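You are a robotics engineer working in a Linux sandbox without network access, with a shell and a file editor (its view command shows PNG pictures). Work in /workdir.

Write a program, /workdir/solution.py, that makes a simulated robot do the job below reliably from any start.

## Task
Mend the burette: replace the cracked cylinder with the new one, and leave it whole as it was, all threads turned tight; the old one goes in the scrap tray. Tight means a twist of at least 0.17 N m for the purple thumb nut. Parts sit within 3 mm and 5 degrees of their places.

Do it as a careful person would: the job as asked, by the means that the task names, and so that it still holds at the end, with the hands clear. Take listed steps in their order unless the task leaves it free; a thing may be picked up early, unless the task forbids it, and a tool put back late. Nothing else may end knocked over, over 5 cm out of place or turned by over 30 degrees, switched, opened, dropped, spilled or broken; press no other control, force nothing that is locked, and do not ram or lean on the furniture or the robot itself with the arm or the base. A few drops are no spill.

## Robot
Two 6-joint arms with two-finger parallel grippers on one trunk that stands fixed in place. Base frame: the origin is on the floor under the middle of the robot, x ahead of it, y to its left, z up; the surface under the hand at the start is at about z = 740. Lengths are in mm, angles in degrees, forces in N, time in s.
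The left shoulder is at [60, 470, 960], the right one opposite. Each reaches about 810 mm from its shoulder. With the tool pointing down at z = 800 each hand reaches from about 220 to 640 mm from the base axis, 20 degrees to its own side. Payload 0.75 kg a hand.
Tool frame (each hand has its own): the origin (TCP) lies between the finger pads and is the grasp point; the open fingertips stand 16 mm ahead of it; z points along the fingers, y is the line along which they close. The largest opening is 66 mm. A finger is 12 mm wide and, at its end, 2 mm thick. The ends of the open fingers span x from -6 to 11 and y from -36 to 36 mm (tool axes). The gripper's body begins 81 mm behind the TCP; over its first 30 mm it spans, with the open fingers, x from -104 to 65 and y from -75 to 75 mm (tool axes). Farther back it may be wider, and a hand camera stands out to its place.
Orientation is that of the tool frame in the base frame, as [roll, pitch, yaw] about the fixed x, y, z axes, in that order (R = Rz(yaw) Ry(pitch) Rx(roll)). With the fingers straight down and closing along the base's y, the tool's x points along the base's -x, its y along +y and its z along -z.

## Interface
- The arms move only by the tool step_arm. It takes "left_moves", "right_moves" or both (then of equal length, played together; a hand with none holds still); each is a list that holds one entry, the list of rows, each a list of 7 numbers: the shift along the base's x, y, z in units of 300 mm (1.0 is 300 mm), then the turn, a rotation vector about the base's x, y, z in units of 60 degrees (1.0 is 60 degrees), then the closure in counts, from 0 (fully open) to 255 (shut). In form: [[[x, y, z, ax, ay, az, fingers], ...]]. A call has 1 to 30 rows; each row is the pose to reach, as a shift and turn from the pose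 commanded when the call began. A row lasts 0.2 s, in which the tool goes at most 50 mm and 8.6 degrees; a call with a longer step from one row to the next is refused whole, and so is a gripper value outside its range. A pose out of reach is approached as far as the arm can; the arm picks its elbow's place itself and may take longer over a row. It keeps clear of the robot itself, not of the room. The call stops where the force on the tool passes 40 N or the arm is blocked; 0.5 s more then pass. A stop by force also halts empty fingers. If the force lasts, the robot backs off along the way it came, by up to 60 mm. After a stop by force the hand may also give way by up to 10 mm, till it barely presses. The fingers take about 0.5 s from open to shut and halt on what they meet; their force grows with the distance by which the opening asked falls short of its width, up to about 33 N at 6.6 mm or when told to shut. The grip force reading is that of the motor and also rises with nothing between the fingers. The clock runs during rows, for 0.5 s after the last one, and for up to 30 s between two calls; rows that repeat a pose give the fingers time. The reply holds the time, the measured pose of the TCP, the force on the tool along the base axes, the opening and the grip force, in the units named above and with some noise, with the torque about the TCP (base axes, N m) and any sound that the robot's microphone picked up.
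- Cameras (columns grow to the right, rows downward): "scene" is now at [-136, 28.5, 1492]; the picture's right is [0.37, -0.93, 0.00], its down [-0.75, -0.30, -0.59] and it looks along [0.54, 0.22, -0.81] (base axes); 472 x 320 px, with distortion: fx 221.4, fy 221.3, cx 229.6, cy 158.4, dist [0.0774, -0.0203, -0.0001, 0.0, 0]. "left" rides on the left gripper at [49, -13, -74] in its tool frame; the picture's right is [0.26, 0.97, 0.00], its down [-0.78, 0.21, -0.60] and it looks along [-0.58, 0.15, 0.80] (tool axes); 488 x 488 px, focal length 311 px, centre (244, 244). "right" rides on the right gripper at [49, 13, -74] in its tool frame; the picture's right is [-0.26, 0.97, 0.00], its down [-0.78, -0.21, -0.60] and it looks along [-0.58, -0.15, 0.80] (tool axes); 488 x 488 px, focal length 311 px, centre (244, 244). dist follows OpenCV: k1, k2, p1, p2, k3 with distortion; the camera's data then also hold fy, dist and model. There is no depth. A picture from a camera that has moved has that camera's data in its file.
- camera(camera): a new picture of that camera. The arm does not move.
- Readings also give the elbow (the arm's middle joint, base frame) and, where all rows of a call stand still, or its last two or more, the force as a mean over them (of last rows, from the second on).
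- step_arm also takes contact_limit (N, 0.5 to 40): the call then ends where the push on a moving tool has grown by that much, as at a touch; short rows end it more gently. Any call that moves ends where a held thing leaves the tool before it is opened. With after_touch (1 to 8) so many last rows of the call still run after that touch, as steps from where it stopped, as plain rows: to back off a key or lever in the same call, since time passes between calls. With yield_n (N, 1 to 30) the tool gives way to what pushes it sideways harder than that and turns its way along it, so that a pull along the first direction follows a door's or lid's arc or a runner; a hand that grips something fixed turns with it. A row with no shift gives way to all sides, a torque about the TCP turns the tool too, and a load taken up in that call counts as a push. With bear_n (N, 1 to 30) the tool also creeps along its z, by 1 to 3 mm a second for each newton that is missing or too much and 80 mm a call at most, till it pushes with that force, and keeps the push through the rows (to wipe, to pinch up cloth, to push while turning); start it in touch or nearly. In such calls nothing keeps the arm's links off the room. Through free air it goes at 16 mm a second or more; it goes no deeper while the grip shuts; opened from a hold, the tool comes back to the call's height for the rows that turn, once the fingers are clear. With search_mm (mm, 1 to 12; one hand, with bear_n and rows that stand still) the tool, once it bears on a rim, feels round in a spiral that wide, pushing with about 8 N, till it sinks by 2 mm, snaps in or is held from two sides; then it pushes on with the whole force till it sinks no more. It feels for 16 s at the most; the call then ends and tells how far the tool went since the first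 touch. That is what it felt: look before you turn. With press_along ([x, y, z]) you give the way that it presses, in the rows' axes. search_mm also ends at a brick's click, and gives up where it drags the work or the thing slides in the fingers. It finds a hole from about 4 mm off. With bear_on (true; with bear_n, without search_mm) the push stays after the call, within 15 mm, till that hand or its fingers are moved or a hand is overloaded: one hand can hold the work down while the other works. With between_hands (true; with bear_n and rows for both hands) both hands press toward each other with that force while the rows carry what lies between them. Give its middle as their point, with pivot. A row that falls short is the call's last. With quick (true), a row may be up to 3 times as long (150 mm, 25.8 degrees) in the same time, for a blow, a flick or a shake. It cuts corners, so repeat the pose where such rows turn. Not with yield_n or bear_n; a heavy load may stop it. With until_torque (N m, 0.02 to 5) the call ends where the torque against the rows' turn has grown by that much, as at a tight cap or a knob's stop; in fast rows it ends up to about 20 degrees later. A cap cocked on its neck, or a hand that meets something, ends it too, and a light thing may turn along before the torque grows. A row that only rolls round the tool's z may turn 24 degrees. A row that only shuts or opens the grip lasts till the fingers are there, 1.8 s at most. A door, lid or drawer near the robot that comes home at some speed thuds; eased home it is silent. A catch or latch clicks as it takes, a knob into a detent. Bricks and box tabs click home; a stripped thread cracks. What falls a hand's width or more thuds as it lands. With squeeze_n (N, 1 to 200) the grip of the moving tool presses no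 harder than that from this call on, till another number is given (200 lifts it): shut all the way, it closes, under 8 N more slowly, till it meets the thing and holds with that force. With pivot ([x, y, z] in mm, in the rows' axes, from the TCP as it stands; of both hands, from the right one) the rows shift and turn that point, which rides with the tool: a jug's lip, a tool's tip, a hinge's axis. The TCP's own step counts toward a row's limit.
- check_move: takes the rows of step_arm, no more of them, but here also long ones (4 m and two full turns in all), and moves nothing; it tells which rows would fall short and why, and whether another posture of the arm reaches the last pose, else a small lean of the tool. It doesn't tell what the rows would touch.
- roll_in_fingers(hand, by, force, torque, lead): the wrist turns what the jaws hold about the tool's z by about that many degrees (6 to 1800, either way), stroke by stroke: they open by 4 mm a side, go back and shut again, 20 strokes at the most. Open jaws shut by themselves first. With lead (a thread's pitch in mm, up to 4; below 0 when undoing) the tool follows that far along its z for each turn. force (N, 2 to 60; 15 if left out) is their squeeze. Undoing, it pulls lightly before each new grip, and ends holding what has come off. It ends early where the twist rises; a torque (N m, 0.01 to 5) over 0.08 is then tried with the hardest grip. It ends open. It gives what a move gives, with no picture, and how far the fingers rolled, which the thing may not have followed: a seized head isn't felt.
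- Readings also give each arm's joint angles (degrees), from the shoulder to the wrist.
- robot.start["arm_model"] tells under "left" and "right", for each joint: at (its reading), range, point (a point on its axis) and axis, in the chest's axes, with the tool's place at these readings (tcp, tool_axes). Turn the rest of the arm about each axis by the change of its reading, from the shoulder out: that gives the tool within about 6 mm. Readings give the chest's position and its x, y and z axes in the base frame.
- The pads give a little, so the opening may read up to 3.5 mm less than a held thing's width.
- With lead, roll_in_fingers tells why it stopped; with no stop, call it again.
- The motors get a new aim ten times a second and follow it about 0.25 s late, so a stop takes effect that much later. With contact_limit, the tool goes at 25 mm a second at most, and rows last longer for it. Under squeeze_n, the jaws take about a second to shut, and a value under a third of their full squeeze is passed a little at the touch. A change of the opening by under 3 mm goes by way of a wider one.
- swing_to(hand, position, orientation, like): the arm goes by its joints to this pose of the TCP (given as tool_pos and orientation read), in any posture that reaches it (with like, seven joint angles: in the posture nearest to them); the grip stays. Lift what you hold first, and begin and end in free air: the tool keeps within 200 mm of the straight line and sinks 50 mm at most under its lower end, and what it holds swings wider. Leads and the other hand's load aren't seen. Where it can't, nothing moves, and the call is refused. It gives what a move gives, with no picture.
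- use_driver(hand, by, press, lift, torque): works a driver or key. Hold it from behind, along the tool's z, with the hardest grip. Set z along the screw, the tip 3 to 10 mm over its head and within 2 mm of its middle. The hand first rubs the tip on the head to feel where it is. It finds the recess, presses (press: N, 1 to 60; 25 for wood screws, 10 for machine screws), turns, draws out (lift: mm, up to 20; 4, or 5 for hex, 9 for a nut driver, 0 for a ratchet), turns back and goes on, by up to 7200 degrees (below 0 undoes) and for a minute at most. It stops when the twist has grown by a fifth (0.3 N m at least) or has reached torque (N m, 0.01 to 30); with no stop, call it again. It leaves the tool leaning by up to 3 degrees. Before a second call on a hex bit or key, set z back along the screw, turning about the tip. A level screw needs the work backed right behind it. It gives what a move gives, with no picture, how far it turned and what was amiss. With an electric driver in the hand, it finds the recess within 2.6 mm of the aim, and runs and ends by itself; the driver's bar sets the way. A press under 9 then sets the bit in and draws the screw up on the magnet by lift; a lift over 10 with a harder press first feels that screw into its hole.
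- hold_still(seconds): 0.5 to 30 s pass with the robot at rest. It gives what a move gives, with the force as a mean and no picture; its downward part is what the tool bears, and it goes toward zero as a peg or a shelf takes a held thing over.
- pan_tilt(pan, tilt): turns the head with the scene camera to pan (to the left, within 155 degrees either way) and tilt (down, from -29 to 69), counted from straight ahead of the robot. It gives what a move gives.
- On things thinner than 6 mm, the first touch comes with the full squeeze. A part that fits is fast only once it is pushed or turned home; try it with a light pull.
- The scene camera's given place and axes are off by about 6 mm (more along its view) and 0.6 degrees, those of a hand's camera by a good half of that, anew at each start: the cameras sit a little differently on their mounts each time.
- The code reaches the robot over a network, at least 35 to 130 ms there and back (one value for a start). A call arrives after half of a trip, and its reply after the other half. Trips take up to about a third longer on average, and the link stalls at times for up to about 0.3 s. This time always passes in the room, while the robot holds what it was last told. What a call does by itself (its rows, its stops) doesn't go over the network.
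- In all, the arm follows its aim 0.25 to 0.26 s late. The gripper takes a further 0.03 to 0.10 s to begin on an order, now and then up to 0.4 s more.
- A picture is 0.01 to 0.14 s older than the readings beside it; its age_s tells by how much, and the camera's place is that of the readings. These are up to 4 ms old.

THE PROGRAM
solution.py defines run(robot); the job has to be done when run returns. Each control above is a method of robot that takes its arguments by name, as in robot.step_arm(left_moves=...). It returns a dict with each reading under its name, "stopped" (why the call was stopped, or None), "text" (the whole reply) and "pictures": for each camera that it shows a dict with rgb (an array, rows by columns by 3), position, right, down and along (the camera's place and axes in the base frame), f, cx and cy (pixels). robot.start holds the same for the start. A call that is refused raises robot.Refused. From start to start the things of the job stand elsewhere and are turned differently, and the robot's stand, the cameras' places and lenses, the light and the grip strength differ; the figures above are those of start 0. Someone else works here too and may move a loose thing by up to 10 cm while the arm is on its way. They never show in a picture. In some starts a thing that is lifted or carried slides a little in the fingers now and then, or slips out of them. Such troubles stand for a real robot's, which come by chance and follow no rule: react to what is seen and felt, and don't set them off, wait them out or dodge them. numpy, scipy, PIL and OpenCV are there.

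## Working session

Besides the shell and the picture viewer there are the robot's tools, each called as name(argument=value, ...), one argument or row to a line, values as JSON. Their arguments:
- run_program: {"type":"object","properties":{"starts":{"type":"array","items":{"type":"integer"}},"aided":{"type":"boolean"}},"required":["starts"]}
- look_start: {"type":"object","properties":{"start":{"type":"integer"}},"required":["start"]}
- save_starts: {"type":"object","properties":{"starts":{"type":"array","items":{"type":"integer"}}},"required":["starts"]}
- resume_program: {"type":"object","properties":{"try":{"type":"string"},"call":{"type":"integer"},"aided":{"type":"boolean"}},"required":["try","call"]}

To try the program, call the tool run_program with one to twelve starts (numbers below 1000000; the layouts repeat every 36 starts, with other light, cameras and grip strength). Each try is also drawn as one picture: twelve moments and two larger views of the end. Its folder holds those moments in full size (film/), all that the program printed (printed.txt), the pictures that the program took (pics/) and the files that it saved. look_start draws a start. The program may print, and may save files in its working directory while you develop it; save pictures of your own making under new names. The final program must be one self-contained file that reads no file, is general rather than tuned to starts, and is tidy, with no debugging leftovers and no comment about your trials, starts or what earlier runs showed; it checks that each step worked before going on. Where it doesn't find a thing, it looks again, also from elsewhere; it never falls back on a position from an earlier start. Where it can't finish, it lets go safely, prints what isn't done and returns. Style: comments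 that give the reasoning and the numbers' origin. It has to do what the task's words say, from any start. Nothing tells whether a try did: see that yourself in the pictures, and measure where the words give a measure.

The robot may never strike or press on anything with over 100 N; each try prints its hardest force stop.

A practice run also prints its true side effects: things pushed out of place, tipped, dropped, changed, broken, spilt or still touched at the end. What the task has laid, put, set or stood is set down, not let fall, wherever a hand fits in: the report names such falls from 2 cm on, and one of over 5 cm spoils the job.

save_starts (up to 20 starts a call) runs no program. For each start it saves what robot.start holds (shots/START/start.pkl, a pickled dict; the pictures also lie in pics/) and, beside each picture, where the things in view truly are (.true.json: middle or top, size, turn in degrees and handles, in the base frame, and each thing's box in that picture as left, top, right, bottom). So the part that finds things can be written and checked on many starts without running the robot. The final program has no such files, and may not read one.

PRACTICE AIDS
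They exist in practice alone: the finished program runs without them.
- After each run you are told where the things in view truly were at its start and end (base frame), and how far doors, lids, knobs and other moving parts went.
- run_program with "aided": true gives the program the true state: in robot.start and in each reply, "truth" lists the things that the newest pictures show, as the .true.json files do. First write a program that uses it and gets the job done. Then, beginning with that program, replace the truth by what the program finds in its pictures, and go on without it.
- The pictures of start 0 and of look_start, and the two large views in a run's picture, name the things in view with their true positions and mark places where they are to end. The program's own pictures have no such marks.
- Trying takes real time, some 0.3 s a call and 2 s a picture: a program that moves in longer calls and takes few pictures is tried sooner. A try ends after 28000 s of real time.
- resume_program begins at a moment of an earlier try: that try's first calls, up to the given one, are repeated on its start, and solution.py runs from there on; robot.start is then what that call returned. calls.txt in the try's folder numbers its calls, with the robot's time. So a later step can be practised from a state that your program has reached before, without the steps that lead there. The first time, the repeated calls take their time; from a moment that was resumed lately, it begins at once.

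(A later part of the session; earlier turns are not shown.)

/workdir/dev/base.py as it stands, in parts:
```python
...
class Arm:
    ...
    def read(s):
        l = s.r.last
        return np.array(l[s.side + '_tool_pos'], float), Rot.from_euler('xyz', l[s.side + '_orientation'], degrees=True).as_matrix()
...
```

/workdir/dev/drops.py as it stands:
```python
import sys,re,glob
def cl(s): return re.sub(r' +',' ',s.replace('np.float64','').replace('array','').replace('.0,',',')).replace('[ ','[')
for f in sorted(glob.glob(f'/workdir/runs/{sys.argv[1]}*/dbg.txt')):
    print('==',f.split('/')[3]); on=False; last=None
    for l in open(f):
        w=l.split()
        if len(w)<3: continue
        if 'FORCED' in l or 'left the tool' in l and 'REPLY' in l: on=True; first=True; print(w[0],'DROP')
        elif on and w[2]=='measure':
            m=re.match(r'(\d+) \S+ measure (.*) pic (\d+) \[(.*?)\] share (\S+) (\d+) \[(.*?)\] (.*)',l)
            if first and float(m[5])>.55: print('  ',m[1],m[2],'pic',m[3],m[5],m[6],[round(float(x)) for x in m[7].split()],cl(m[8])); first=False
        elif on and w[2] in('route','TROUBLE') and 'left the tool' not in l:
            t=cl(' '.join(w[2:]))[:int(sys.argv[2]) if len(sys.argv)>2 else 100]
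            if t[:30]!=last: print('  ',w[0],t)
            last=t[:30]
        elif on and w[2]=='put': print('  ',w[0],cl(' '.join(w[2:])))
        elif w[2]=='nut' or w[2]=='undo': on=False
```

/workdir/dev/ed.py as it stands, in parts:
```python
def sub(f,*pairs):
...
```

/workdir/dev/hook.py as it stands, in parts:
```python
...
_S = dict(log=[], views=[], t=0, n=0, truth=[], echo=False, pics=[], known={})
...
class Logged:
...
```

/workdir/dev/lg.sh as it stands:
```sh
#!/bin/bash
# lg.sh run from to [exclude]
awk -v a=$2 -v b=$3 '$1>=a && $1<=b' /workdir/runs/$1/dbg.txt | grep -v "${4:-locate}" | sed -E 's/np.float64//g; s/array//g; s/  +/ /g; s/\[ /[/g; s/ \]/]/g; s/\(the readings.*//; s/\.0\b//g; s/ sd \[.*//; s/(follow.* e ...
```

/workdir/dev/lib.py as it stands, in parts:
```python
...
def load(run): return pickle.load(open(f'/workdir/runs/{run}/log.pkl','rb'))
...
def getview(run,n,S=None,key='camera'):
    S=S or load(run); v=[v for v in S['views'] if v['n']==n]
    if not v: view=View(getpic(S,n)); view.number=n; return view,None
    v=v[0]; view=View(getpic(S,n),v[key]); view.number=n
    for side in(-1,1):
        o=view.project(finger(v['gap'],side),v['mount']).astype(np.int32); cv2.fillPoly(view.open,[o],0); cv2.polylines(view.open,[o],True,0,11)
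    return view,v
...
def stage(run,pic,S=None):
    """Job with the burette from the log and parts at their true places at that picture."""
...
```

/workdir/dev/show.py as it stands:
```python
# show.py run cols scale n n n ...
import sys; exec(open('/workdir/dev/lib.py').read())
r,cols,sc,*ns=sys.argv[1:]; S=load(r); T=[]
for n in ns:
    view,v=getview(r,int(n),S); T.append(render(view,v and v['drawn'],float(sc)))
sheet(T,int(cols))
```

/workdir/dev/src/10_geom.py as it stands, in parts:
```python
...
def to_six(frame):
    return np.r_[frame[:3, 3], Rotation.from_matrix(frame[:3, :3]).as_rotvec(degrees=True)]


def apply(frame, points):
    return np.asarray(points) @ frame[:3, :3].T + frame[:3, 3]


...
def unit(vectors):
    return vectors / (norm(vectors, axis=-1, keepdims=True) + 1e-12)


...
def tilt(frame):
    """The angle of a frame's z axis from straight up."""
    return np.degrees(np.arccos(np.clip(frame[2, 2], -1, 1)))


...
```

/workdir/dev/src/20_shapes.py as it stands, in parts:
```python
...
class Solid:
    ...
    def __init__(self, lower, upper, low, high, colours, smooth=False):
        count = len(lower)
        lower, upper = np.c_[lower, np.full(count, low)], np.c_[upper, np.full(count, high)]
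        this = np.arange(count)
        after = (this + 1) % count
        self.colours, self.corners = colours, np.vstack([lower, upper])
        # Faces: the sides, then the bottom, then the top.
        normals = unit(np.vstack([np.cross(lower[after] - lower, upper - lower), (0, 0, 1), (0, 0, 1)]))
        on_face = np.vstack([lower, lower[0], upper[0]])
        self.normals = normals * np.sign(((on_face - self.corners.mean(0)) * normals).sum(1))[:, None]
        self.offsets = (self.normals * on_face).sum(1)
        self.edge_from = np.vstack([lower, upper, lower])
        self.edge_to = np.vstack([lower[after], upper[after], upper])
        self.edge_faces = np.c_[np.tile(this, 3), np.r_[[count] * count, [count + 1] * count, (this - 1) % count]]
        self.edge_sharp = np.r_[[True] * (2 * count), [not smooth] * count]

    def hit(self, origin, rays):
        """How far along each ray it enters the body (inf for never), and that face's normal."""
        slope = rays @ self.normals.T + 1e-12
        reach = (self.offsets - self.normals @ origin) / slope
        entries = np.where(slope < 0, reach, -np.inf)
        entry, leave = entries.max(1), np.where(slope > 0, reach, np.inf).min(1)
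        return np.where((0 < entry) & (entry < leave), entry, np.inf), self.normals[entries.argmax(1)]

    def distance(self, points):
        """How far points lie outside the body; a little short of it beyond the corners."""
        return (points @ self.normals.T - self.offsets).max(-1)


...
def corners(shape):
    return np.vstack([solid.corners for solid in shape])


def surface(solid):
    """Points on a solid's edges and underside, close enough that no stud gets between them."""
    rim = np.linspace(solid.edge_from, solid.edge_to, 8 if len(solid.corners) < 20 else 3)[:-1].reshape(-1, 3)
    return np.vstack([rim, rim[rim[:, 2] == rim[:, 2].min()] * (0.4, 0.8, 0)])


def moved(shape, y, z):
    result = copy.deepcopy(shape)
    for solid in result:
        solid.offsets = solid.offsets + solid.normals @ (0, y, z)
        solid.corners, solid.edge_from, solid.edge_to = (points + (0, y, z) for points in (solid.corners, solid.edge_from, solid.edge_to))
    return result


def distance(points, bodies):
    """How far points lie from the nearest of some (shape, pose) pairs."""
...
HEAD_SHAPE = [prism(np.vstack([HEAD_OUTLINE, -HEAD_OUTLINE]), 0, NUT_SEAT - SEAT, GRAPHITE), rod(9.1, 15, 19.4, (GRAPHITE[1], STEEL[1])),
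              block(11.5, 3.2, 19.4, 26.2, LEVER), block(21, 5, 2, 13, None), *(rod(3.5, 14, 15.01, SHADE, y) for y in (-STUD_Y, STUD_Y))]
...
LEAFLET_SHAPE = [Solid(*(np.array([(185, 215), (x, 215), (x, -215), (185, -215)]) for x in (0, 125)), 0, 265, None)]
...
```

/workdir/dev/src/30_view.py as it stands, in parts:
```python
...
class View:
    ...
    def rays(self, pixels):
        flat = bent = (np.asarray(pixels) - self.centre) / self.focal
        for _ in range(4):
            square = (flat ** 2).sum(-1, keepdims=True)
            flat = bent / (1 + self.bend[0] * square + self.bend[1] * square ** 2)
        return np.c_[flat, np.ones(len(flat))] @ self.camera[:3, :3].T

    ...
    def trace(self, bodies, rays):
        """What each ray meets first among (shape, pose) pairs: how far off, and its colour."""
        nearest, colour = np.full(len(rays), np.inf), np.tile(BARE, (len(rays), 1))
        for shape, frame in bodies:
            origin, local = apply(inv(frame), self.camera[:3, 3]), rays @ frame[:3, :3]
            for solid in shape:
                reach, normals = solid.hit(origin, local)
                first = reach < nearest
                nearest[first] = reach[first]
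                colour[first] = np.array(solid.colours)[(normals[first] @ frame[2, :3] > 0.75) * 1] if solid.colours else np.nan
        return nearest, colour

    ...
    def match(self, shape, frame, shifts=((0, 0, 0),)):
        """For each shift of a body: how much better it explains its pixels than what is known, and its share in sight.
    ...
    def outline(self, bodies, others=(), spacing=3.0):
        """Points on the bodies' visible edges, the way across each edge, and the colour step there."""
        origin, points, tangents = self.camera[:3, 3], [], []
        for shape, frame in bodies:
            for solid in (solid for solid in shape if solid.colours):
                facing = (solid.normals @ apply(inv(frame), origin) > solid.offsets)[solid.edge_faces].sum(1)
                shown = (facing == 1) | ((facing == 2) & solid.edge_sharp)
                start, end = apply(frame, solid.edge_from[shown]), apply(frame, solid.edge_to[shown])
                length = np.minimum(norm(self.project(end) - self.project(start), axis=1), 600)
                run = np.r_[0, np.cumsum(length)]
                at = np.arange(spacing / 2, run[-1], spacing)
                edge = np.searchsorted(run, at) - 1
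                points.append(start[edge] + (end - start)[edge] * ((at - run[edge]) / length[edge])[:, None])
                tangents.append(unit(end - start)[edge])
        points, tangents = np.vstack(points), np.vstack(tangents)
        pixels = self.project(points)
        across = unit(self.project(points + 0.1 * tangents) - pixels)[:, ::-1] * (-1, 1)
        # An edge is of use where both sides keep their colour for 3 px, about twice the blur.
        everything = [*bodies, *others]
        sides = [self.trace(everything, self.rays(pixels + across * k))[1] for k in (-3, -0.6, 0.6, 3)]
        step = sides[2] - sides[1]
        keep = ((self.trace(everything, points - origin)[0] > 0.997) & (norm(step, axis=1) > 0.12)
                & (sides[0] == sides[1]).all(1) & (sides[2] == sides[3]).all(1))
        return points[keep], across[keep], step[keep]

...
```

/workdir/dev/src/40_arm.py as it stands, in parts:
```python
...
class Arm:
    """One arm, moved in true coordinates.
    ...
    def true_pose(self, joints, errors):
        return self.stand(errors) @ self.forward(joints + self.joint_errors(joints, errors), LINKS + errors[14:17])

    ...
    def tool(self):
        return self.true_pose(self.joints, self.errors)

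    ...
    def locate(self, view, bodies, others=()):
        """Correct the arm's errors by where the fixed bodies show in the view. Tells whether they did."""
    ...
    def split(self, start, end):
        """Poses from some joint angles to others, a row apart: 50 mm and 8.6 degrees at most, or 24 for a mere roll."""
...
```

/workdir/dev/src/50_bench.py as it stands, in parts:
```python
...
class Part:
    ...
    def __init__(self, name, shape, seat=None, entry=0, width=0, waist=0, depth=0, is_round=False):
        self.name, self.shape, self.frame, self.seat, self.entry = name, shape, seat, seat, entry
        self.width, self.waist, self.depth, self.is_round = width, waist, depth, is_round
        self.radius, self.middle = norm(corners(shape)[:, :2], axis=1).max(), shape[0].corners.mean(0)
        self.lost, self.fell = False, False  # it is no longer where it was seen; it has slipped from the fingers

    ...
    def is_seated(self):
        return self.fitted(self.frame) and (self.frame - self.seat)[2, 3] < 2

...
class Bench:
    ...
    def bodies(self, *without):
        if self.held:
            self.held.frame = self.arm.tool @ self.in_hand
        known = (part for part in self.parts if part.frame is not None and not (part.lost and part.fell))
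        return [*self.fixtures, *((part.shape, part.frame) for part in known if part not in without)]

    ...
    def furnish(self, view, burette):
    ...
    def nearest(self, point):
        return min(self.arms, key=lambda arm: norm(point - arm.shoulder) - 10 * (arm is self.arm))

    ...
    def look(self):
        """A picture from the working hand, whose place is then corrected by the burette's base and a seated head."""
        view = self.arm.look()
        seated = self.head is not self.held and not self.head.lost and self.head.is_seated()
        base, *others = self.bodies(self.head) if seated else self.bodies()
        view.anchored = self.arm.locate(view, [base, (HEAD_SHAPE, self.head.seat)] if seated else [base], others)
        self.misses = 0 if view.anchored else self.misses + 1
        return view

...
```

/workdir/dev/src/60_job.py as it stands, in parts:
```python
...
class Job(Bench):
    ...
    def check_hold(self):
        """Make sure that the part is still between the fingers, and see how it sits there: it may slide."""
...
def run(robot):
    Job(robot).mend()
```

```bash
cd /workdir; cat > dev/est.py <<'E'
# est.py variant run... : redo only the estimation; report where held, seated parts are seen
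import sys; exec(open('/workdir/dev/lib.py').read()); _S['echo']=False; _S['mute']=True
variant=sys.argv[1]; exec(open('/workdir/dev/variants.py').read())
out=[]
for r in sys.argv[2:]:
    S=load(r); R=pickle.load(open(f'/workdir/runs/{r}/looks.pkl','rb'))
    job=Job(Logged(None,(r,0))); ov=getview('',1,S)[0]; job.candidates=lambda *a:[]; job.leaflet=lambda v:[(LEAFLET_SHAPE,f) for f in R[0]['leaf']]
    job.furnish(ov,R[0]['burette']); last={}; P={p.name:p for p in job.parts}; was=None; miss=0
    Arm.joints=property(lambda s:s._j); Arm.gap=property(lambda s:s._g)
    end=max(i for i,e in enumerate(R) if e['hold'])
    for e in R[:end+1]:
        a=job.arm=job.arms[e['side']=='right']; a._j,a._g,a.mount=e['joints'],e['gap'],e['mount']
        if not e['e0'].any(): a.errors,a.doubt=e['e0'].copy(),e['d0'].copy()
        else: a.doubt=a.doubt+e['d0']-last[a.side]
        last[a.side]=e['d1']
        for p in job.parts: p.frame=e['parts'].get(p.name); p.lost=p.frame is None
        job.held=P.get(e['held'])
        if e['held']!=was: job.in_hand=e['in_hand']
        was=e['held']
        def lk():
            v=getview('',e['n'],S)[0]; v.camera=a.tool@a.mount; return v
        a.look=lk
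        v=job.check_hold() if e['hold'] else job.look(); miss+=not v.anchored
        if e['hold']:
            p=job.held; f=a.tool@job.in_hand; o=(f-p.seat)[:3,3]
            if norm(o[:2])<4 and o[2]<1.5:
                x=unit(a.tool[:2,0]); out.append((r,p.name[0],e['n'],-o[:2]@x,-o[:2]@(-x[1],x[0]),o[2],tilt(f)))
    out.append((r,'m',miss,0,0,0,0))
pickle.dump(out,open(f'/tmp/est_{variant}.pkl','wb'))
print(variant,'misses',sum(o[2] for o in out if o[1]=='m'))
for k in 'lrvn':
    A=np.array([[np.mean([o[i] for o in out if o[:2]==(r,k)]) for i in range(3,7)] for r in sys.argv[2:] if any(o[:2]==(r,k) for o in out)])
    print(' ',k,len(A),'mean',A.mean(0),'sd',A.std(0),'x',np.round(A[:,0],1))
E
cat > dev/variants.py <<'E'
if 'H' in variant: HEAD_SHAPE[:]=HEAD_SHAPE[:4]
if 'B' in variant:
    def look(self):
        view=self.arm.look(); base,*others=self.bodies(); view.anchored=self.arm.locate(view,[base],others); return view
    Bench.look=look
E
export OMP_NUM_THREADS=1 OPENBLAS_NUM_THREADS=1; RS=$(ls -d runs/025_* | xargs -n1 basename | grep -v "1005\|1009"); echo $RS > dev/rs.txt; time (for v in A HB; do python3 dev/est.py $v $RS & done; wait)
```

```text
Traceback (most recent call last):
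  File "/workdir/dev/est.py", line 7, in <module>
    job=Job(Logged(None,(r,0))); ov=getview('',1,S)[0]; job.candidates=lambda *a:[]; job.leaflet=lambda v:[(LEAFLET_SHAPE,f) for f in R[0]['leaf']]
  File "/workdir/dev/src/50_bench.py", line 71, in __init__
    self.arms = [Arm(robot, self.readings, side) for side in ("left", "right")]
                 ~~~^^^^^^^^^^^^^^^^^^^^^^^^^^^^
  File "/workdir/dev/src/40_arm.py", line 46, in __init__
    self.forget_aim()
    ~~~~~~~~~~~~~~~^^
  File "/workdir/dev/src/40_arm.py", line 229, in forget_aim
    self.aim = self.forward(self.joints - self.sag(self.joints))
                            ^^^^^^^^^^^
  File "/workdir/dev/est.py", line 9, in <lambda>
    Arm.joints=property(lambda s:s._j); Arm.gap=property(lambda s:s._g)
                                 ^^^^
AttributeError: 'Arm' object has no attribute '_j'
Traceback (most recent call last):
  File "/workdir/dev/est.py", line 7, in <module>
    job=Job(Logged(None,(r,0))); ov=getview('',1,S)[0]; job.candidates=lambda *a:[]; job.leaflet=lambda v:[(LEAFLET_SHAPE,f) for f in R[0]['leaf']]
  File "/workdir/dev/src/50_bench.py", line 71, in __init__
    self.arms = [Arm(robot, self.readings, side) for side in ("left", "right")]
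                 ~~~^^^^^^^^^^^^^^^^^^^^^^^^^^^^
  File "/workdir/dev/src/40_arm.py", line 46, in __init__
    self.forget_aim()
    ~~~~~~~~~~~~~~~^^
  File "/workdir/dev/src/40_arm.py", line 229, in forget_aim
    self.aim = self.forward(self.joints - self.sag(self.joints))
                            ^^^^^^^^^^^
  File "/workdir/dev/est.py", line 9, in <lambda>
    Arm.joints=property(lambda s:s._j); Arm.gap=property(lambda s:s._g)
                                 ^^^^
AttributeError: 'Arm' object has no attribute '_j'

real	1m29.183s
user	2m21.306s
sys	0m10.808s
```

```bash
cd /workdir; sed -i 's/^out=\[\]/out=[]; Arm._j=np.array([0,0,80,0,90,0.])/' dev/est.py; export OMP_NUM_THREADS=1 OPENBLAS_NUM_THREADS=1; python3 -m cProfile -s tottime dev/est.py A 025_start1000 | head -28 | cut -c1-140
```

```text
A misses 18
  l 1 mean [-0.72 -0.4  -0.12  0.1 ] sd [0. 0. 0. 0.] x [-0.7]
  r 1 mean [-0.3  -0.35 -0.08  0.19] sd [0. 0. 0. 0.] x [-0.3]
  v 1 mean [0.15 0.75 0.28 0.14] sd [0. 0. 0. 0.] x [0.1]
  n 1 mean [-0.26  0.46  0.35  0.27] sd [0. 0. 0. 0.] x [-0.3]
         4887497 function calls (4872473 primitive calls) in 90.003 seconds

   Ordered by: internal time

   ncalls  tottime  percall  cumtime  percall filename:lineno(function)
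   231451   47.274    0.000   47.274    0.000 {method 'reduce' of 'numpy.ufunc' objects}
    73080   27.977    0.000   76.912    0.001 20_shapes.py:54(hit)
    73757    3.219    0.000    3.219    0.000 {method 'argmax' of 'numpy.ndarray' objects}
     2030    2.942    0.001   80.599    0.040 30_view.py:61(trace)
    30313    0.816    0.000    1.727    0.000 30_view.py:33(project)
      102    0.708    0.007    0.708    0.007 {imdecode}
    82380    0.557    0.000    0.567    0.000 10_geom.py:48(apply)
    86993    0.555    0.000    1.179    0.000 _linalg.py:557(inv)
     2979    0.471    0.000    0.471    0.000 {remap}
      104    0.341    0.003    1.021    0.010 30_view.py:16(__init__)
      406    0.329    0.001   82.584    0.203 30_view.py:124(outline)
     1624    0.271    0.000    0.803    0.000 30_view.py:39(rays)
      542    0.270    0.000    1.157    0.002 30_view.py:149(edges)
      239    0.254    0.001    0.254    0.001 {GaussianBlur}
    23598    0.192    0.000    0.289    0.000 10_geom.py:39(from_six)
      677    0.151    0.000    2.507    0.004 30_view.py:193(settle)
     7994    0.147    0.000    0.183    0.000 _index_tricks_impl.py:344(__getitem__)
     2168    0.143    0.000    0.643    0.000 30_view.py:154(<genexpr>)
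```

```bash
cd /workdir; cat dev/ed.py; python3 - <<'E'
exec(open('/workdir/dev/ed.py').read())
sub('20', '''        slope = rays @ self.normals.T + 1e-12
        reach = (self.offsets - self.normals @ origin) / slope
        entries = np.where(slope < 0, reach, -np.inf)
        entry, leave = entries.max(1), np.where(slope > 0, reach, np.inf).min(1)
        return np.where((0 < entry) & (entry < leave), entry, np.inf), self.normals[entries.argmax(1)]
''','''        toward = self.middle - origin
        near = np.flatnonzero((rays @ toward) ** 2 > (toward @ toward - self.size ** 2) * (rays ** 2 @ (1, 1, 1)))
        slope = self.normals @ rays[near].T + 1e-12
        reach = (self.offsets - self.normals @ origin)[:, None] / slope
        entries = np.where(slope < 0, reach, -np.inf)
        entry, leave = entries.max(0), np.where(slope > 0, reach, np.inf).min(0)
        meets = (0 < entry) & (entry < leave)
        return near[meets], entry[meets], self.normals[entries[:, meets].argmax(0)]
''','''"""How far along each ray it enters the body (inf for never), and that face's normal."""''','''"""Which of the rays enter the body, how far along, and the normals of the faces there."""''',
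'''        # Faces: the sides''','''        self.middle = self.corners.mean(0)
        self.size = norm(self.corners - self.middle, axis=1).max()
        # Faces: the sides''','(on_face - self.corners.mean(0))','(on_face - self.middle)',
'''        solid.corners, solid.edge_from, solid.edge_to = (points + (0, y, z) for points in (solid.corners, solid.edge_from, solid.edge_to))
''','''        for points in (solid.middle, solid.corners, solid.edge_from, solid.edge_to):
            points += (0, y, z)
''')
sub('30','''                reach, normals = solid.hit(origin, local)
                first = reach < nearest
                nearest[first] = reach[first]
                colour[first] = np''','''                hits, reach, normals = solid.hit(origin, local)
                first = reach < nearest[hits]
                nearest[hits[first]] = reach[first]
                colour[hits[first]] = np''','shape[0].corners.mean(0)','shape[0].middle')
sub('50','shape[0].corners.mean(0)','shape[0].middle')
E
grep -n "\.hit(" dev/src/*; export OMP_NUM_THREADS=1 OPENBLAS_NUM_THREADS=1; time python3 dev/est.py A 025_start1000
```

```text
def sub(f,*pairs):
    import glob
    f=glob.glob(f'/workdir/dev/src/{f}*')[0]; s=open(f).read()
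    for a,b in zip(pairs[::2],pairs[1::2]):
        if isinstance(a,tuple):
            i=s.index(a[0]); j=s.index(a[1],i+1) if a[1] else len(s); s=s[:i]+b+s[j:]
        else:
            assert s.count(a)==1,(s.count(a),a); s=s.replace(a,b)
    open(f,'w').write(s)
dev/src/30_view.py:67:                hits, reach, normals = solid.hit(origin, local)Traceback (most recent call last):
  File "/workdir/dev/est.py", line 2, in <module>
    import sys; exec(open('/workdir/dev/lib.py').read()); _S['echo']=False; _S['mute']=True
                ~~~~^^^^^^^^^^^^^^^^^^^^^^^^^^^^^^^^^^^^
  File "<string>", line 2, in <module>
  File "/workdir/dev/src/20_shapes.py", line 129, in <module>
    WHOLE_SHAPE = BASE_SHAPE + moved(HEAD_SHAPE, 0, SEAT) + moved(NUT_SHAPE, STUD_Y, NUT_SEAT) + moved(NUT_SHAPE, -STUD_Y, NUT_SEAT)
                               ~~~~~^^^^^^^^^^^^^^^^^^^^^
  File "/workdir/dev/src/20_shapes.py", line 101, in moved
    points += (0, y, z)
numpy._core._exceptions._UFuncOutputCastingError: Cannot cast ufunc 'add' output from dtype('float64') to dtype('int64') with casting rule 'same_kind'

real	0m0.338s
user	0m0.287s
sys	0m0.035s
```

```bash
cd /workdir; sed -i 's/np.full(count, low)\], np.c_\[upper, np.full(count, high)\]/np.full(count, low, float)], np.c_[upper, np.full(count, high, float)]/' dev/src/20_shapes.py; export OMP_NUM_THREADS=1 OPENBLAS_NUM_THREADS=1; time python3 dev/est.py A 025_start1000; RS=$(cat dev/rs.txt); time (echo A HB H B | xargs -P2 -n1 sh -c "python3 dev/est.py \$0 $RS")
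```

```text
A misses 18
  l 1 mean [-0.72 -0.4  -0.12  0.1 ] sd [0. 0. 0. 0.] x [-0.7]
  r 1 mean [-0.3  -0.35 -0.08  0.19] sd [0. 0. 0. 0.] x [-0.3]
  v 1 mean [0.15 0.75 0.28 0.14] sd [0. 0. 0. 0.] x [0.1]
  n 1 mean [-0.26  0.46  0.35  0.27] sd [0. 0. 0. 0.] x [-0.3]
HB misses 171
  l 10 mean [ 0.02 -0.09  0.07  0.63] sd [0.35 0.09 0.26 0.28] x [ 0.1  0.1  0.3 -0.  -0.2  0.2  0.7 -0.2 -0.7  0.1]
  r 10 mean [ 0.23  0.15 -0.05  0.4 ] sd [0.18 0.21 0.52 0.16] x [ 0.2  0.3  0.4  0.4 -0.   0.1 -0.1  0.2  0.4  0.3]
  v 10 mean [-0.    0.42  0.54  0.26] sd [0.39 0.4  0.29 0.12] x [ 0.1  0.3  0.7 -0.  -0.6  0.1 -0.7 -0.2  0.3 -0. ]
  n 10 mean [-0.05  0.22  0.39  0.33] sd [0.17 0.28 0.65 0.29] x [-0.3 -0.2  0.1 -0.1 -0.2  0.2  0.2 -0.2 -0.1  0.1]
A misses 153
  l 10 mean [-0.69 -0.18 -0.04  0.27] sd [0.33 0.33 0.37 0.12] x [-0.7 -1.  -0.3 -0.3 -0.3 -1.1 -1.1 -1.2 -0.6 -0.4]
  r 10 mean [-0.25 -0.16  0.09  0.29] sd [0.24 0.32 0.16 0.12] x [-0.3 -0.4 -0.4 -0.1  0.3 -0.5 -0.3 -0.4 -0.4 -0.1]
  v 10 mean [0.07 0.44 0.47 0.23] sd [0.32 0.4  0.23 0.12] x [ 0.1  0.3  0.7 -0.  -0.5  0.1 -0.2 -0.2  0.3 -0. ]
  n 10 mean [-0.04  0.23  0.38  0.33] sd [0.16 0.28 0.66 0.29] x [-0.3 -0.2  0.1 -0.1 -0.2  0.2  0.2 -0.2 -0.1  0.1]
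H misses 153
  l 10 mean [-0.69 -0.19 -0.03  0.28] sd [0.33 0.32 0.36 0.12] x [-0.7 -1.  -0.3 -0.3 -0.3 -1.1 -1.1 -1.1 -0.6 -0.4]
  r 10 mean [-0.25 -0.16  0.09  0.29] sd [0.24 0.31 0.16 0.12] x [-0.3 -0.4 -0.4 -0.1  0.3 -0.5 -0.3 -0.4 -0.4 -0.1]
  v 10 mean [0.07 0.48 0.53 0.27] sd [0.32 0.26 0.3  0.13] x [ 0.1  0.3  0.7 -0.  -0.6  0.1  0.1 -0.2  0.3 -0. ]
  n 10 mean [-0.04  0.23  0.37  0.33] sd [0.16 0.28 0.65 0.29] x [-0.3 -0.2  0.1 -0.1 -0.2  0.2  0.2 -0.2 -0.1  0.1]
B misses 175
  l 10 mean [ 0.1  -0.08  0.1   0.68] sd [0.3  0.09 0.25 0.26] x [ 0.1  0.1  0.3  0.1 -0.   0.2  0.7  0.1 -0.5  0.1]
  r 10 mean [ 0.36  0.17 -0.12  0.45] sd [0.21 0.24 0.62 0.15] x [ 0.4  0.4  0.7  0.7  0.2  0.2 -0.   0.4  0.4  0.4]
  v 10 mean [0.02 0.45 0.51 0.25] sd [0.37 0.35 0.25 0.11] x [ 0.1  0.3  0.7 -0.1 -0.5  0.1 -0.6 -0.2  0.3 -0. ]
  n 10 mean [-0.07  0.23  0.37  0.35] sd [0.24 0.28 0.67 0.29] x [-0.6 -0.2  0.1 -0.1 -0.2  0.2  0.2 -0.2 -0.   0.1]
real	0m14.706s
user	0m14.152s
sys	0m0.589s

real	4m21.037s
user	8m28.092s
sys	0m2.701s
```

```bash
cd /workdir; python3 - <<'E'
exec(open('/workdir/dev/ed.py').read())
sub('30','''        keep = ((self.trace(everything, points - origin)[0] > 0.997) & (norm(step, axis=1) > 0.12)
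                & (sides[0] == sides[1]).all(1) & (sides[2] == sides[3]).all(1))
''','''        change = np.maximum(norm(sides[1] - sides[0], axis=1), norm(sides[3] - sides[2], axis=1))
        keep = (self.trace(everything, points - origin)[0] > 0.997) & (norm(step, axis=1) > np.maximum(0.12, 3.5 * change))
''','where both sides keep their colour for 3 px','where both sides roughly keep their colour for 3 px')
sub('50',('        """A picture from the working hand, whose','        self.misses = 0 if'),'''        """A picture from the working hand, whose place is then corrected by where the burette's base shows.

        A seated head helps an arm that is still far off to the right fit, but sits too loosely for fine work.
        """
        view = self.arm.look()
        helps = self.arm not in self.ready and self.head is not self.held and not self.head.lost and self.head.is_seated()
        base, *others = self.bodies(self.head) if helps else self.bodies()
        view.anchored = self.arm.locate(view, [base, (HEAD_SHAPE, self.head.seat)] if helps else [base], others)
''')
E
python3 - <<'E'
s=open('/workdir/dev/est.py').read()
s=s.replace("if not e['e0'].any(): a.errors","if not e['e0'].any(): a.cnt=0; job.ready.discard(a); a.errors").replace("miss+=not v.anchored","miss+=not v.anchored; a.cnt+=v.anchored\n        if a.cnt>=3: job.ready.add(a)")
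open('/workdir/dev/est.py','w').write(s)
E
export OMP_NUM_THREADS=1 OPENBLAS_NUM_THREADS=1; RS=$(cat dev/rs.txt); echo A H | xargs -P2 -n1 sh -c "python3 dev/est.py \$0 $RS"; dev/lg.sh 025_start1004 14 45 xxx 200
```

```text
H misses 164
  l 10 mean [ 0.03 -0.09  0.07  0.63] sd [0.31 0.09 0.25 0.25] x [ 0.1  0.1  0.3 -0.  -0.2  0.1  0.7 -0.2 -0.6  0. ]
  r 10 mean [ 0.25  0.15 -0.04  0.4 ] sd [0.2  0.22 0.47 0.15] x [ 0.2  0.3  0.4  0.6 -0.   0.  -0.   0.2  0.4  0.3]
  v 10 mean [0.07 0.49 0.52 0.27] sd [0.32 0.27 0.33 0.13] x [ 0.1  0.3  0.7 -0.  -0.6  0.1  0.  -0.2  0.3 -0. ]
  n 10 mean [-0.04  0.23  0.37  0.33] sd [0.16 0.28 0.66 0.29] x [-0.3 -0.2  0.1 -0.1 -0.2  0.2  0.2 -0.2 -0.1  0.1]
A misses 165
  l 10 mean [ 0.03 -0.08  0.08  0.63] sd [0.31 0.1  0.24 0.25] x [ 0.1  0.1  0.3 -0.  -0.2  0.1  0.7 -0.2 -0.6  0. ]
  r 10 mean [ 0.25  0.15 -0.04  0.4 ] sd [0.2  0.22 0.47 0.15] x [ 0.2  0.3  0.5  0.6 -0.   0.  -0.   0.2  0.4  0.3]
  v 10 mean [0.02 0.42 0.49 0.24] sd [0.37 0.44 0.3  0.12] x [ 0.1  0.3  0.7 -0.1 -0.6  0.1 -0.4 -0.2  0.3 -0. ]
  n 10 mean [-0.04  0.23  0.37  0.33] sd [0.16 0.28 0.67 0.29] x [-0.3 -0.2  0.1 -0.1 -0.2  0.2  0.2 -0.2 -0.1  0.1]
14 26s locate left pic 6 [-1.3 0.3 -0.8 -0.2 0. -0.0] share 0.9 345
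16 30s follow left [493.2 84.4 893.5] err [0.3 0.5 3.1] F [-3.9, 4, 0.1] gap 40.6 
17 30s locate left pic 7 [-0.6 0.2 -0.5 -0.1 0.0 0.1] share 0.9 281
17 30s nut pic 7 [-0.1 0.0 0.2 -0.0 0.2 0.] share 1.0 108 height 0.2 []
18 32s follow left [493.8 83.3 864.5] err [0.8 -0.4 2.9] F [-6.8, 6.6, -0.6] gap 40.6 
19 34s follow left [493.5 83.4 863.1] err [0.5 -0.3 1.5] F [0.6, -1, 1.3] gap 40.6 
20 35s follow left [493.6 83.2 863.5] err [0.5 -0.5 1.9] F [-16.9, 14.8, -2.7] gap 40.6 
21 36s follow left [492.8 83.8 861.9] err [-0.2 0.1 0.2] F [-14.3, 13.7, -2.1] gap 40.6 
22 36s locate left pic 8 [-0.3 -0.0 0.4 -0.1 0.0 -0.0] share 0.9 346
22 36s nut pic 8 [-0.0 0.0 -0.2 -0.2 0.3 0.] share 0.9 123 height 0.0 []
23 40s follow left [493.6 83.9 859.6] err [0.6 0.1 -1.8] F [1, 0.7, -0.5] gap 36.8 
24 44s undo tool [-0.4 -44.2 120.9] tilt [4.5 -3.6] q6 158.9 gap 23.2 31.8 [-4.8, 5.6, 0.5] [0.19, 0.01, 0.0]
25 44s locate left pic 9 [-0.5 0.2 -0.1 -0.2 -0.0 0.0] share 0.7 136
25 44s nut pic 9 [-0.0 0.2 1.4 -0.7 -0. 0.] share 0.7 67 height 1.4 []
26 50s follow left [491.9 83.7 860.1] err [-1.0 -0. -2.7] F [5.3, -5.7, 1.7] gap 36.2 
27 51s follow left [492.6 83.5 859.9] err [-0.3 -0.1 -2.9] F [-7.5, 7, -2.3] gap 36.2 
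28 52s follow left [492.4 83.9 861.6] err [-0.5 0.2 -1.2] F [4, -3.7, 0.8] gap 36.2 
29 56s undo tool [-0.9 -43.2 121.4] tilt [4.4 -3.5] q6 159.1 gap 23.8 24.3 [-11.2, 10.4, -1.4] [-0.01, -0.37, -0.0]
30 56s locate left pic 10 [-0.7 -0.3 0.2 -0.1 0.0 -0.0] share 0.7 157
30 56s nut pic 10 [-0.1 -0.2 0.5 0.1 -0.5 -0.] share 0.7 57 height 1.9 []
31 61s follow left [492.8 84.2 861.9] err [-0.2 0.5 -1.4] F [8.3, -6.2, 1.3] gap 36 
32 65s undo tool [-1. -43.4 122.3] tilt [4.3 -3.6] q6 158.9 gap 24.1 24.7 [-3.7, 2, -0.2] [0, -0.33, -0.0]
33 65s locate left pic 11 [-0.5 -0.1 -0.0 -0.1 0.0 -0.0] share 0.8 162
33 65s nut pic 11 [-0.2 -0.2 0.8 0.1 -0.4 -0.] share 0.7 62 height 2.8 []
34 69s REPLY step_arm stopped in row 14 (left hand): the arm was blocked (hand on something outside); the commanded pose is now the measured one {'stopped in row 14 (left hand)': 'the arm was blocked 
34 69s follow left [456.3 92.6 861.2] err [-36.7 8.8 -3.0] F [-13.3, 7.3, -0.4] gap 35.4 stopped in row 14 (left hand): the arm was blocked (hand on something outside); the commanded pose is now the m
34 69s TROUBLE the left arm was stopped: stopped in row 14 (left hand): the arm was blocked (hand on something outside); the commanded pose is now the measured one
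35 71s follow left [461.7 97.4 887.4] err [5.5 4.6 -5.7] F [-10, 9, -4.5] gap 36 
37 75s follow left [498.9 88.8 891.6] err [6.0 4.8 -1.5] F [7.5, -6.8, 1.4] gap 40 
38 75s locate left pic 12 [-1.4 -0.1 -0.3 -0.0 0.0 -0.0] share 0.9 278
38 75s nut pic 12 [-0.6 -0.1 -0.4 0.2 -0.4 0.] share 0.9 108 height 2.3 []
39 77s follow left [499.8 88.0 876.6] err [6.8 4.2 12.8] F [2.9, -1.4, 9.9] gap 39.7 
40 78s follow left [492.8 83.8 860.9] err [-0.2 0.0 -2.8] F [-3.2, 3.8, 0.8] gap 40 
41 80s follow left [492.6 82.9 861.4] err [-0.3 -0.8 -2.3] F [7, -5.3, 2.1] gap 40 
42 81s follow left [493.3 82.2 864.1] err [0.3 -1.4 0.3] F [-11.9, 11.1, -1.9] gap 40 
43 82s follow left [493.9 83.5 863.] err [0.9 -0.2 -0.7] F [5.2, -3.8, 1.8] gap 40 
44 84s follow left [491.8 83.1 861.5] err [-1.2 -0.6 -2.2] F [-14.2, 13.4, -2.4] gap 40 
45 84s locate left pic 13 [-0.7 0.2 0.2 0.0 0.1 -0.0] share 0.9 347
45 84s nut pic 13 [-0.6 -0.1 -0.1 -0.0 -0.3 -0.] share 0.8 125 height 2.1 []
```

```bash
cd /workdir; cat > /tmp/a.py <<'E'
exec(open('/workdir/dev/lib.py').read())
S=load('025_start1004')
for i in (27,28,30,31,33,34):
    n,k,o=S['log'][i]
    print(i+1,n,o['time'],o['left_joint angles'],o['left_tool_pos'],o['left_orientation'],len(k['left_moves'][0]))
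n,k,o=S['log'][33]
print(np.array(k['left_moves'][0])*[300,300,300,60,60,60,1])
print({a:b for a,b in o.items() if 'right' not in a and a not in('pictures',)})
E
python3 /tmp/a.py; sed -n 33,36p runs/025_start1004/calls.txt | cut -c1-600; grep -l "blocked" runs/02[0-5]*/dbg.txt
```

```text
28 step_arm 52.3 [42.7, 56.5, 0.0, 37.0, -4.4, 84.0, -160.1] [504.6, 80.3, 858.5] [-176.7, -3.8, -23.2] 4
29 step_arm 56.2 [42.8, 56.4, 0.0, 37.2, -4.7, 83.8, 159.0] [505.0, 80.2, 858.3] [-174.7, -0.7, -64.1] 16
31 step_arm 61.2 [42.6, 56.3, 0.0, 37.4, -4.3, 83.8, -160.2] [504.9, 81.3, 858.5] [-176.8, -3.7, -23.2] 20
32 step_arm 65.3 [42.7, 56.3, 0.0, 37.3, -4.4, 83.8, 158.9] [504.9, 80.7, 858.9] [-175.0, -0.8, -64.1] 16
34 step_arm 69.0 [44.0, 55.7, 0.0, 38.6, -3.1, 92.3, -58.1] [468.8, 90.7, 859.1] [-175.9, -6.1, 77.8] 20
35 step_arm 70.9 [43.3, 54.0, 0.0, 36.8, -3.4, 94.7, -56.9] [474.1, 95.2, 885.2] [-177.2, -5.8, 79.8] 7
[[  -0.01   -0.6     0.42    0.09   -0.18   -1.05  177.14]
 [  -0.01   -0.6     0.42    0.09   -0.18   -1.05  114.85]
 [  -0.01   -0.6     0.42    2.54   -0.1   -23.7   114.85]
 [  -0.01   -0.6     0.42    4.98   -0.01  -46.36  114.85]
 [  -0.01   -0.6     0.42    7.43    0.09  -69.02  114.85]
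 [  -0.01   -0.6     0.42    9.88    0.19  -91.67  114.85]
 [  -0.01   -0.6     0.42   12.33    0.3  -114.33  114.85]
 [  -0.01   -0.6     0.42   14.78    0.42 -136.99  114.85]
 [  -0.01   -0.6     0.42   17.24    0.54 -159.64  114.85]
 [  -0.01   -0.6     0.42  -18.97   -0.66  175.62  114.85]
 [  -0.01   -0.6     0.42  -16.53   -0.62  152.96  114.85]
 [  -0.01   -0.6     0.42  -14.09   -0.58  130.3   114.85]
 [  -0.01   -0.6     0.42  -11.64   -0.52  107.64  114.85]
 [  -0.01   -0.6     0.42   -9.2    -0.46   84.99  114.85]
 [  -0.01   -0.6     0.42   -6.75   -0.4    62.33  114.85]
 [  -0.01   -0.6     0.42   -4.31   -0.33   39.67  114.85]
 [   3.02   -1.33   15.63   -5.72   -0.96   39.71  114.85]
 [   3.08   -0.7    17.46   -5.86   -0.69   39.89  114.85]
 [   3.08   -0.7    17.46   -5.86   -0.69   39.89  114.85]
 [   0.09   -0.01    2.24   -4.45   -0.05   39.93  114.85]]
{'stopped': 'stopped in row 14 (left hand): the arm was blocked (hand on something outside); the commanded pose is now the measured one', 'text': '', 'time': 69.0, 'left_tool_pos': [468.8, 90.7, 859.1], 'left_orientation': [-175.9, -6.1, 77.8], 'left_wrist_force': [-13.3, 7.3, -0.4], 'left_ft_torque': [0.01, -0.21, -0.05], 'left_finger_gap': 35.4, 'left_grasp_force': 0.0, 'left_joint angles': [44.0, 55.7, 0.0, 38.6, -3.1, 92.3, -58.1], 'left_elbow': [263.0, 275.1, 1079.9], "left joints allow a turn about the tool's z of": [110.0, -230.0], 'chest position': [-0.2, -0.1, 959.9], 'chest axes': [[1.0, -0.0002, 0.0001], [0.0002, 1.0, 0.0001], [-0.0001, -0.0001, 1.0]], 'head pan, tilt': [5.0, 52.0], 'stops so far': 1, 'stopped in row 14 (left hand)': 'the arm was blocked (hand on something outside); the commanded pose is now the measured one'}
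33 65.4 s camera
34 69.0 s step_arm
35 70.9 s step_arm
36 71.9 s step_arm
runs/025_start1004/dbg.txt
```

```bash
cd /workdir; cat > dev/an31.py <<'E'
import glob,re,numpy as np,sys
np.set_printoptions(precision=2,suppress=True,linewidth=200)
A=[]
for d in sum([sorted(glob.glob(f'/workdir/runs/{p}*')) for p in sys.argv[1:]],[]):
    st=None
    for l in open(d+'/dbg.txt'):
        m=re.match(r'(\d+) \S+ (undo|run|tighten) tool \[(.*?)\] tilt \[(.*?)\]',l)
        if m: st=(int(m[1]),m[2],np.array(m[3].split(),float),np.hypot(*np.array(m[4].split(),float)))
        m=re.match(r'(\d+) \S+ follow \w+ \[(.*?)\] err \[(.*?)\].* gap (\S+)',l)
        if m and st:
            e=np.array(m[3].split(),float); z=float(m[2].split()[2])
            if int(m[1])<=st[0]+3 and 34<float(m[4])<38: A.append([st[2][2]-119-20*np.radians(st[3]),st[3],np.hypot(*e[:2]),e[2],st[1]=='undo'])
            st=None
A=np.array(A); print(len(A))
for lo,hi in((-9,-1),(-1,0),(0,1),(1,2),(2,3),(3,5),(5,20)):
    B=A[(A[:,0]>=lo)&(A[:,0]<hi)]
    if len(B): print(lo,hi,len(B),'lean %.1f'%B[:,1].mean(),'undo %.2f'%B[:,4].mean(),'lat',np.percentile(B[:,2],[50,90,100]),'z',np.percentile(B[:,3],[0,10,50,90,100]))
E
python3 dev/an31.py 021 022 025
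```

```text
778
-9 -1 2 lean 2.0 undo 1.00 lat [1.24 1.44 1.49] z [-3.22 -3.12 -2.75 -2.37 -2.27]
-1 0 5 lean 4.3 undo 0.40 lat [0.81 1.04 1.04] z [-2.71 -1.25  1.47  3.09  3.37]
0 1 8 lean 2.2 undo 0.88 lat [0.57 1.21 1.52] z [-1.86 -1.58  0.45  2.46  2.63]
1 2 28 lean 1.5 undo 0.39 lat [ 0.94  1.36 37.79] z [-3.51 -2.63  0.18  2.57  3.55]
2 3 57 lean 0.9 undo 0.40 lat [0.66 1.09 2.95] z [-4.46 -2.22 -0.01  1.2   2.96]
3 5 224 lean 0.7 undo 0.43 lat [0.6  1.24 2.17] z [-4.34 -1.87 -0.04  1.41  4.47]
5 20 454 lean 0.6 undo 0.54 lat [0.69 1.35 3.64] z [-7.12 -1.88  0.04  1.61  3.89]
```

```bash
cd /workdir; cat > /tmp/a.py <<'E'
exec(open('/workdir/dev/lib.py').read())
r='025_start1004'; S=load(r); R=pickle.load(open(f'/workdir/runs/{r}/looks.pkl','rb'))
job,view=stage(r,11,S); e=[e for e in R if e['n']==12][0]; a=job.arm; a.errors=e['e0']; a.mount=e['mount']; q=[e for e in R if e['n']==11][0]['joints']
print([to_six(f) for _,f in job.fixtures])
for roll in range(160,-161,-20):
    t=a.true_pose(np.r_[q[:5],roll],a.errors); P=apply(t,a.surface(36))
    print(roll,[round(distance(P,[b]).min(),1) for b in job.bodies()])
E
python3 /tmp/a.py | sed 's/np.float64//g' | tail -19;  python3 dev/show.py 025_start1004 3 1.3 1 11 12
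```

```text
[array([494.72, 127.11, 740.  ,   0.  ,  -0.  ,  -0.62]), array([0., 0., 0., 0., 0., 0.]), array([714.72, 157.11, 740.  ,   0.  ,   0.  ,   0.  ])]
160 [(14.0), (159.6), (199.6), (4.7), (40.3), (2.3), (20.5), (106.1), (77.3)]
140 [(13.7), (187.4), (213.5), (4.7), (47.5), (1.9), (26.9), (112.1), (77.1)]
120 [(13.6), (188.1), (198.4), (4.8), (48.6), (1.5), (24.3), (121.0), (76.9)]
100 [(13.6), (176.0), (178.0), (5.1), (40.2), (1.4), (19.6), (122.6), (79.1)]
80 [(13.8), (176.7), (171.1), (4.8), (33.3), (1.4), (16.6), (111.5), (80.0)]
60 [(13.8), (188.1), (178.6), (4.6), (33.1), (1.3), (16.5), (106.6), (79.4)]
40 [(13.7), (187.1), (189.5), (4.5), (33.9), (1.5), (16.5), (105.5), (78.8)]
20 [(13.8), (186.0), (173.9), (4.6), (33.7), (2.0), (17.0), (109.0), (78.1)]
0 [(13.9), (175.4), (172.2), (4.7), (35.2), (2.5), (17.7), (106.9), (77.4)]
-20 [(13.5), (177.7), (184.7), (4.7), (43.3), (2.2), (18.3), (105.5), (76.8)]
-40 [(13.4), (192.6), (209.9), (4.8), (46.8), (1.6), (22.2), (106.7), (77.0)]
-60 [(13.5), (179.8), (206.6), (4.9), (45.9), (1.2), (21.3), (106.7), (77.0)]
-80 [(13.8), (155.2), (197.0), (5.1), (43.1), (1.3), (16.3), (105.1), (80.1)]
-100 [(14.1), (145.9), (198.6), (4.8), (33.2), (1.4), (16.5), (107.0), (80.1)]
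-120 [(13.9), (153.1), (211.1), (4.6), (33.5), (1.5), (16.5), (108.0), (79.7)]
-140 [(13.8), (169.3), (211.1), (4.6), (34.1), (1.9), (16.9), (106.6), (79.2)]
-160 [(13.8), (150.0), (204.8), (4.6), (33.3), (2.5), (17.5), (108.4), (78.6)]
```

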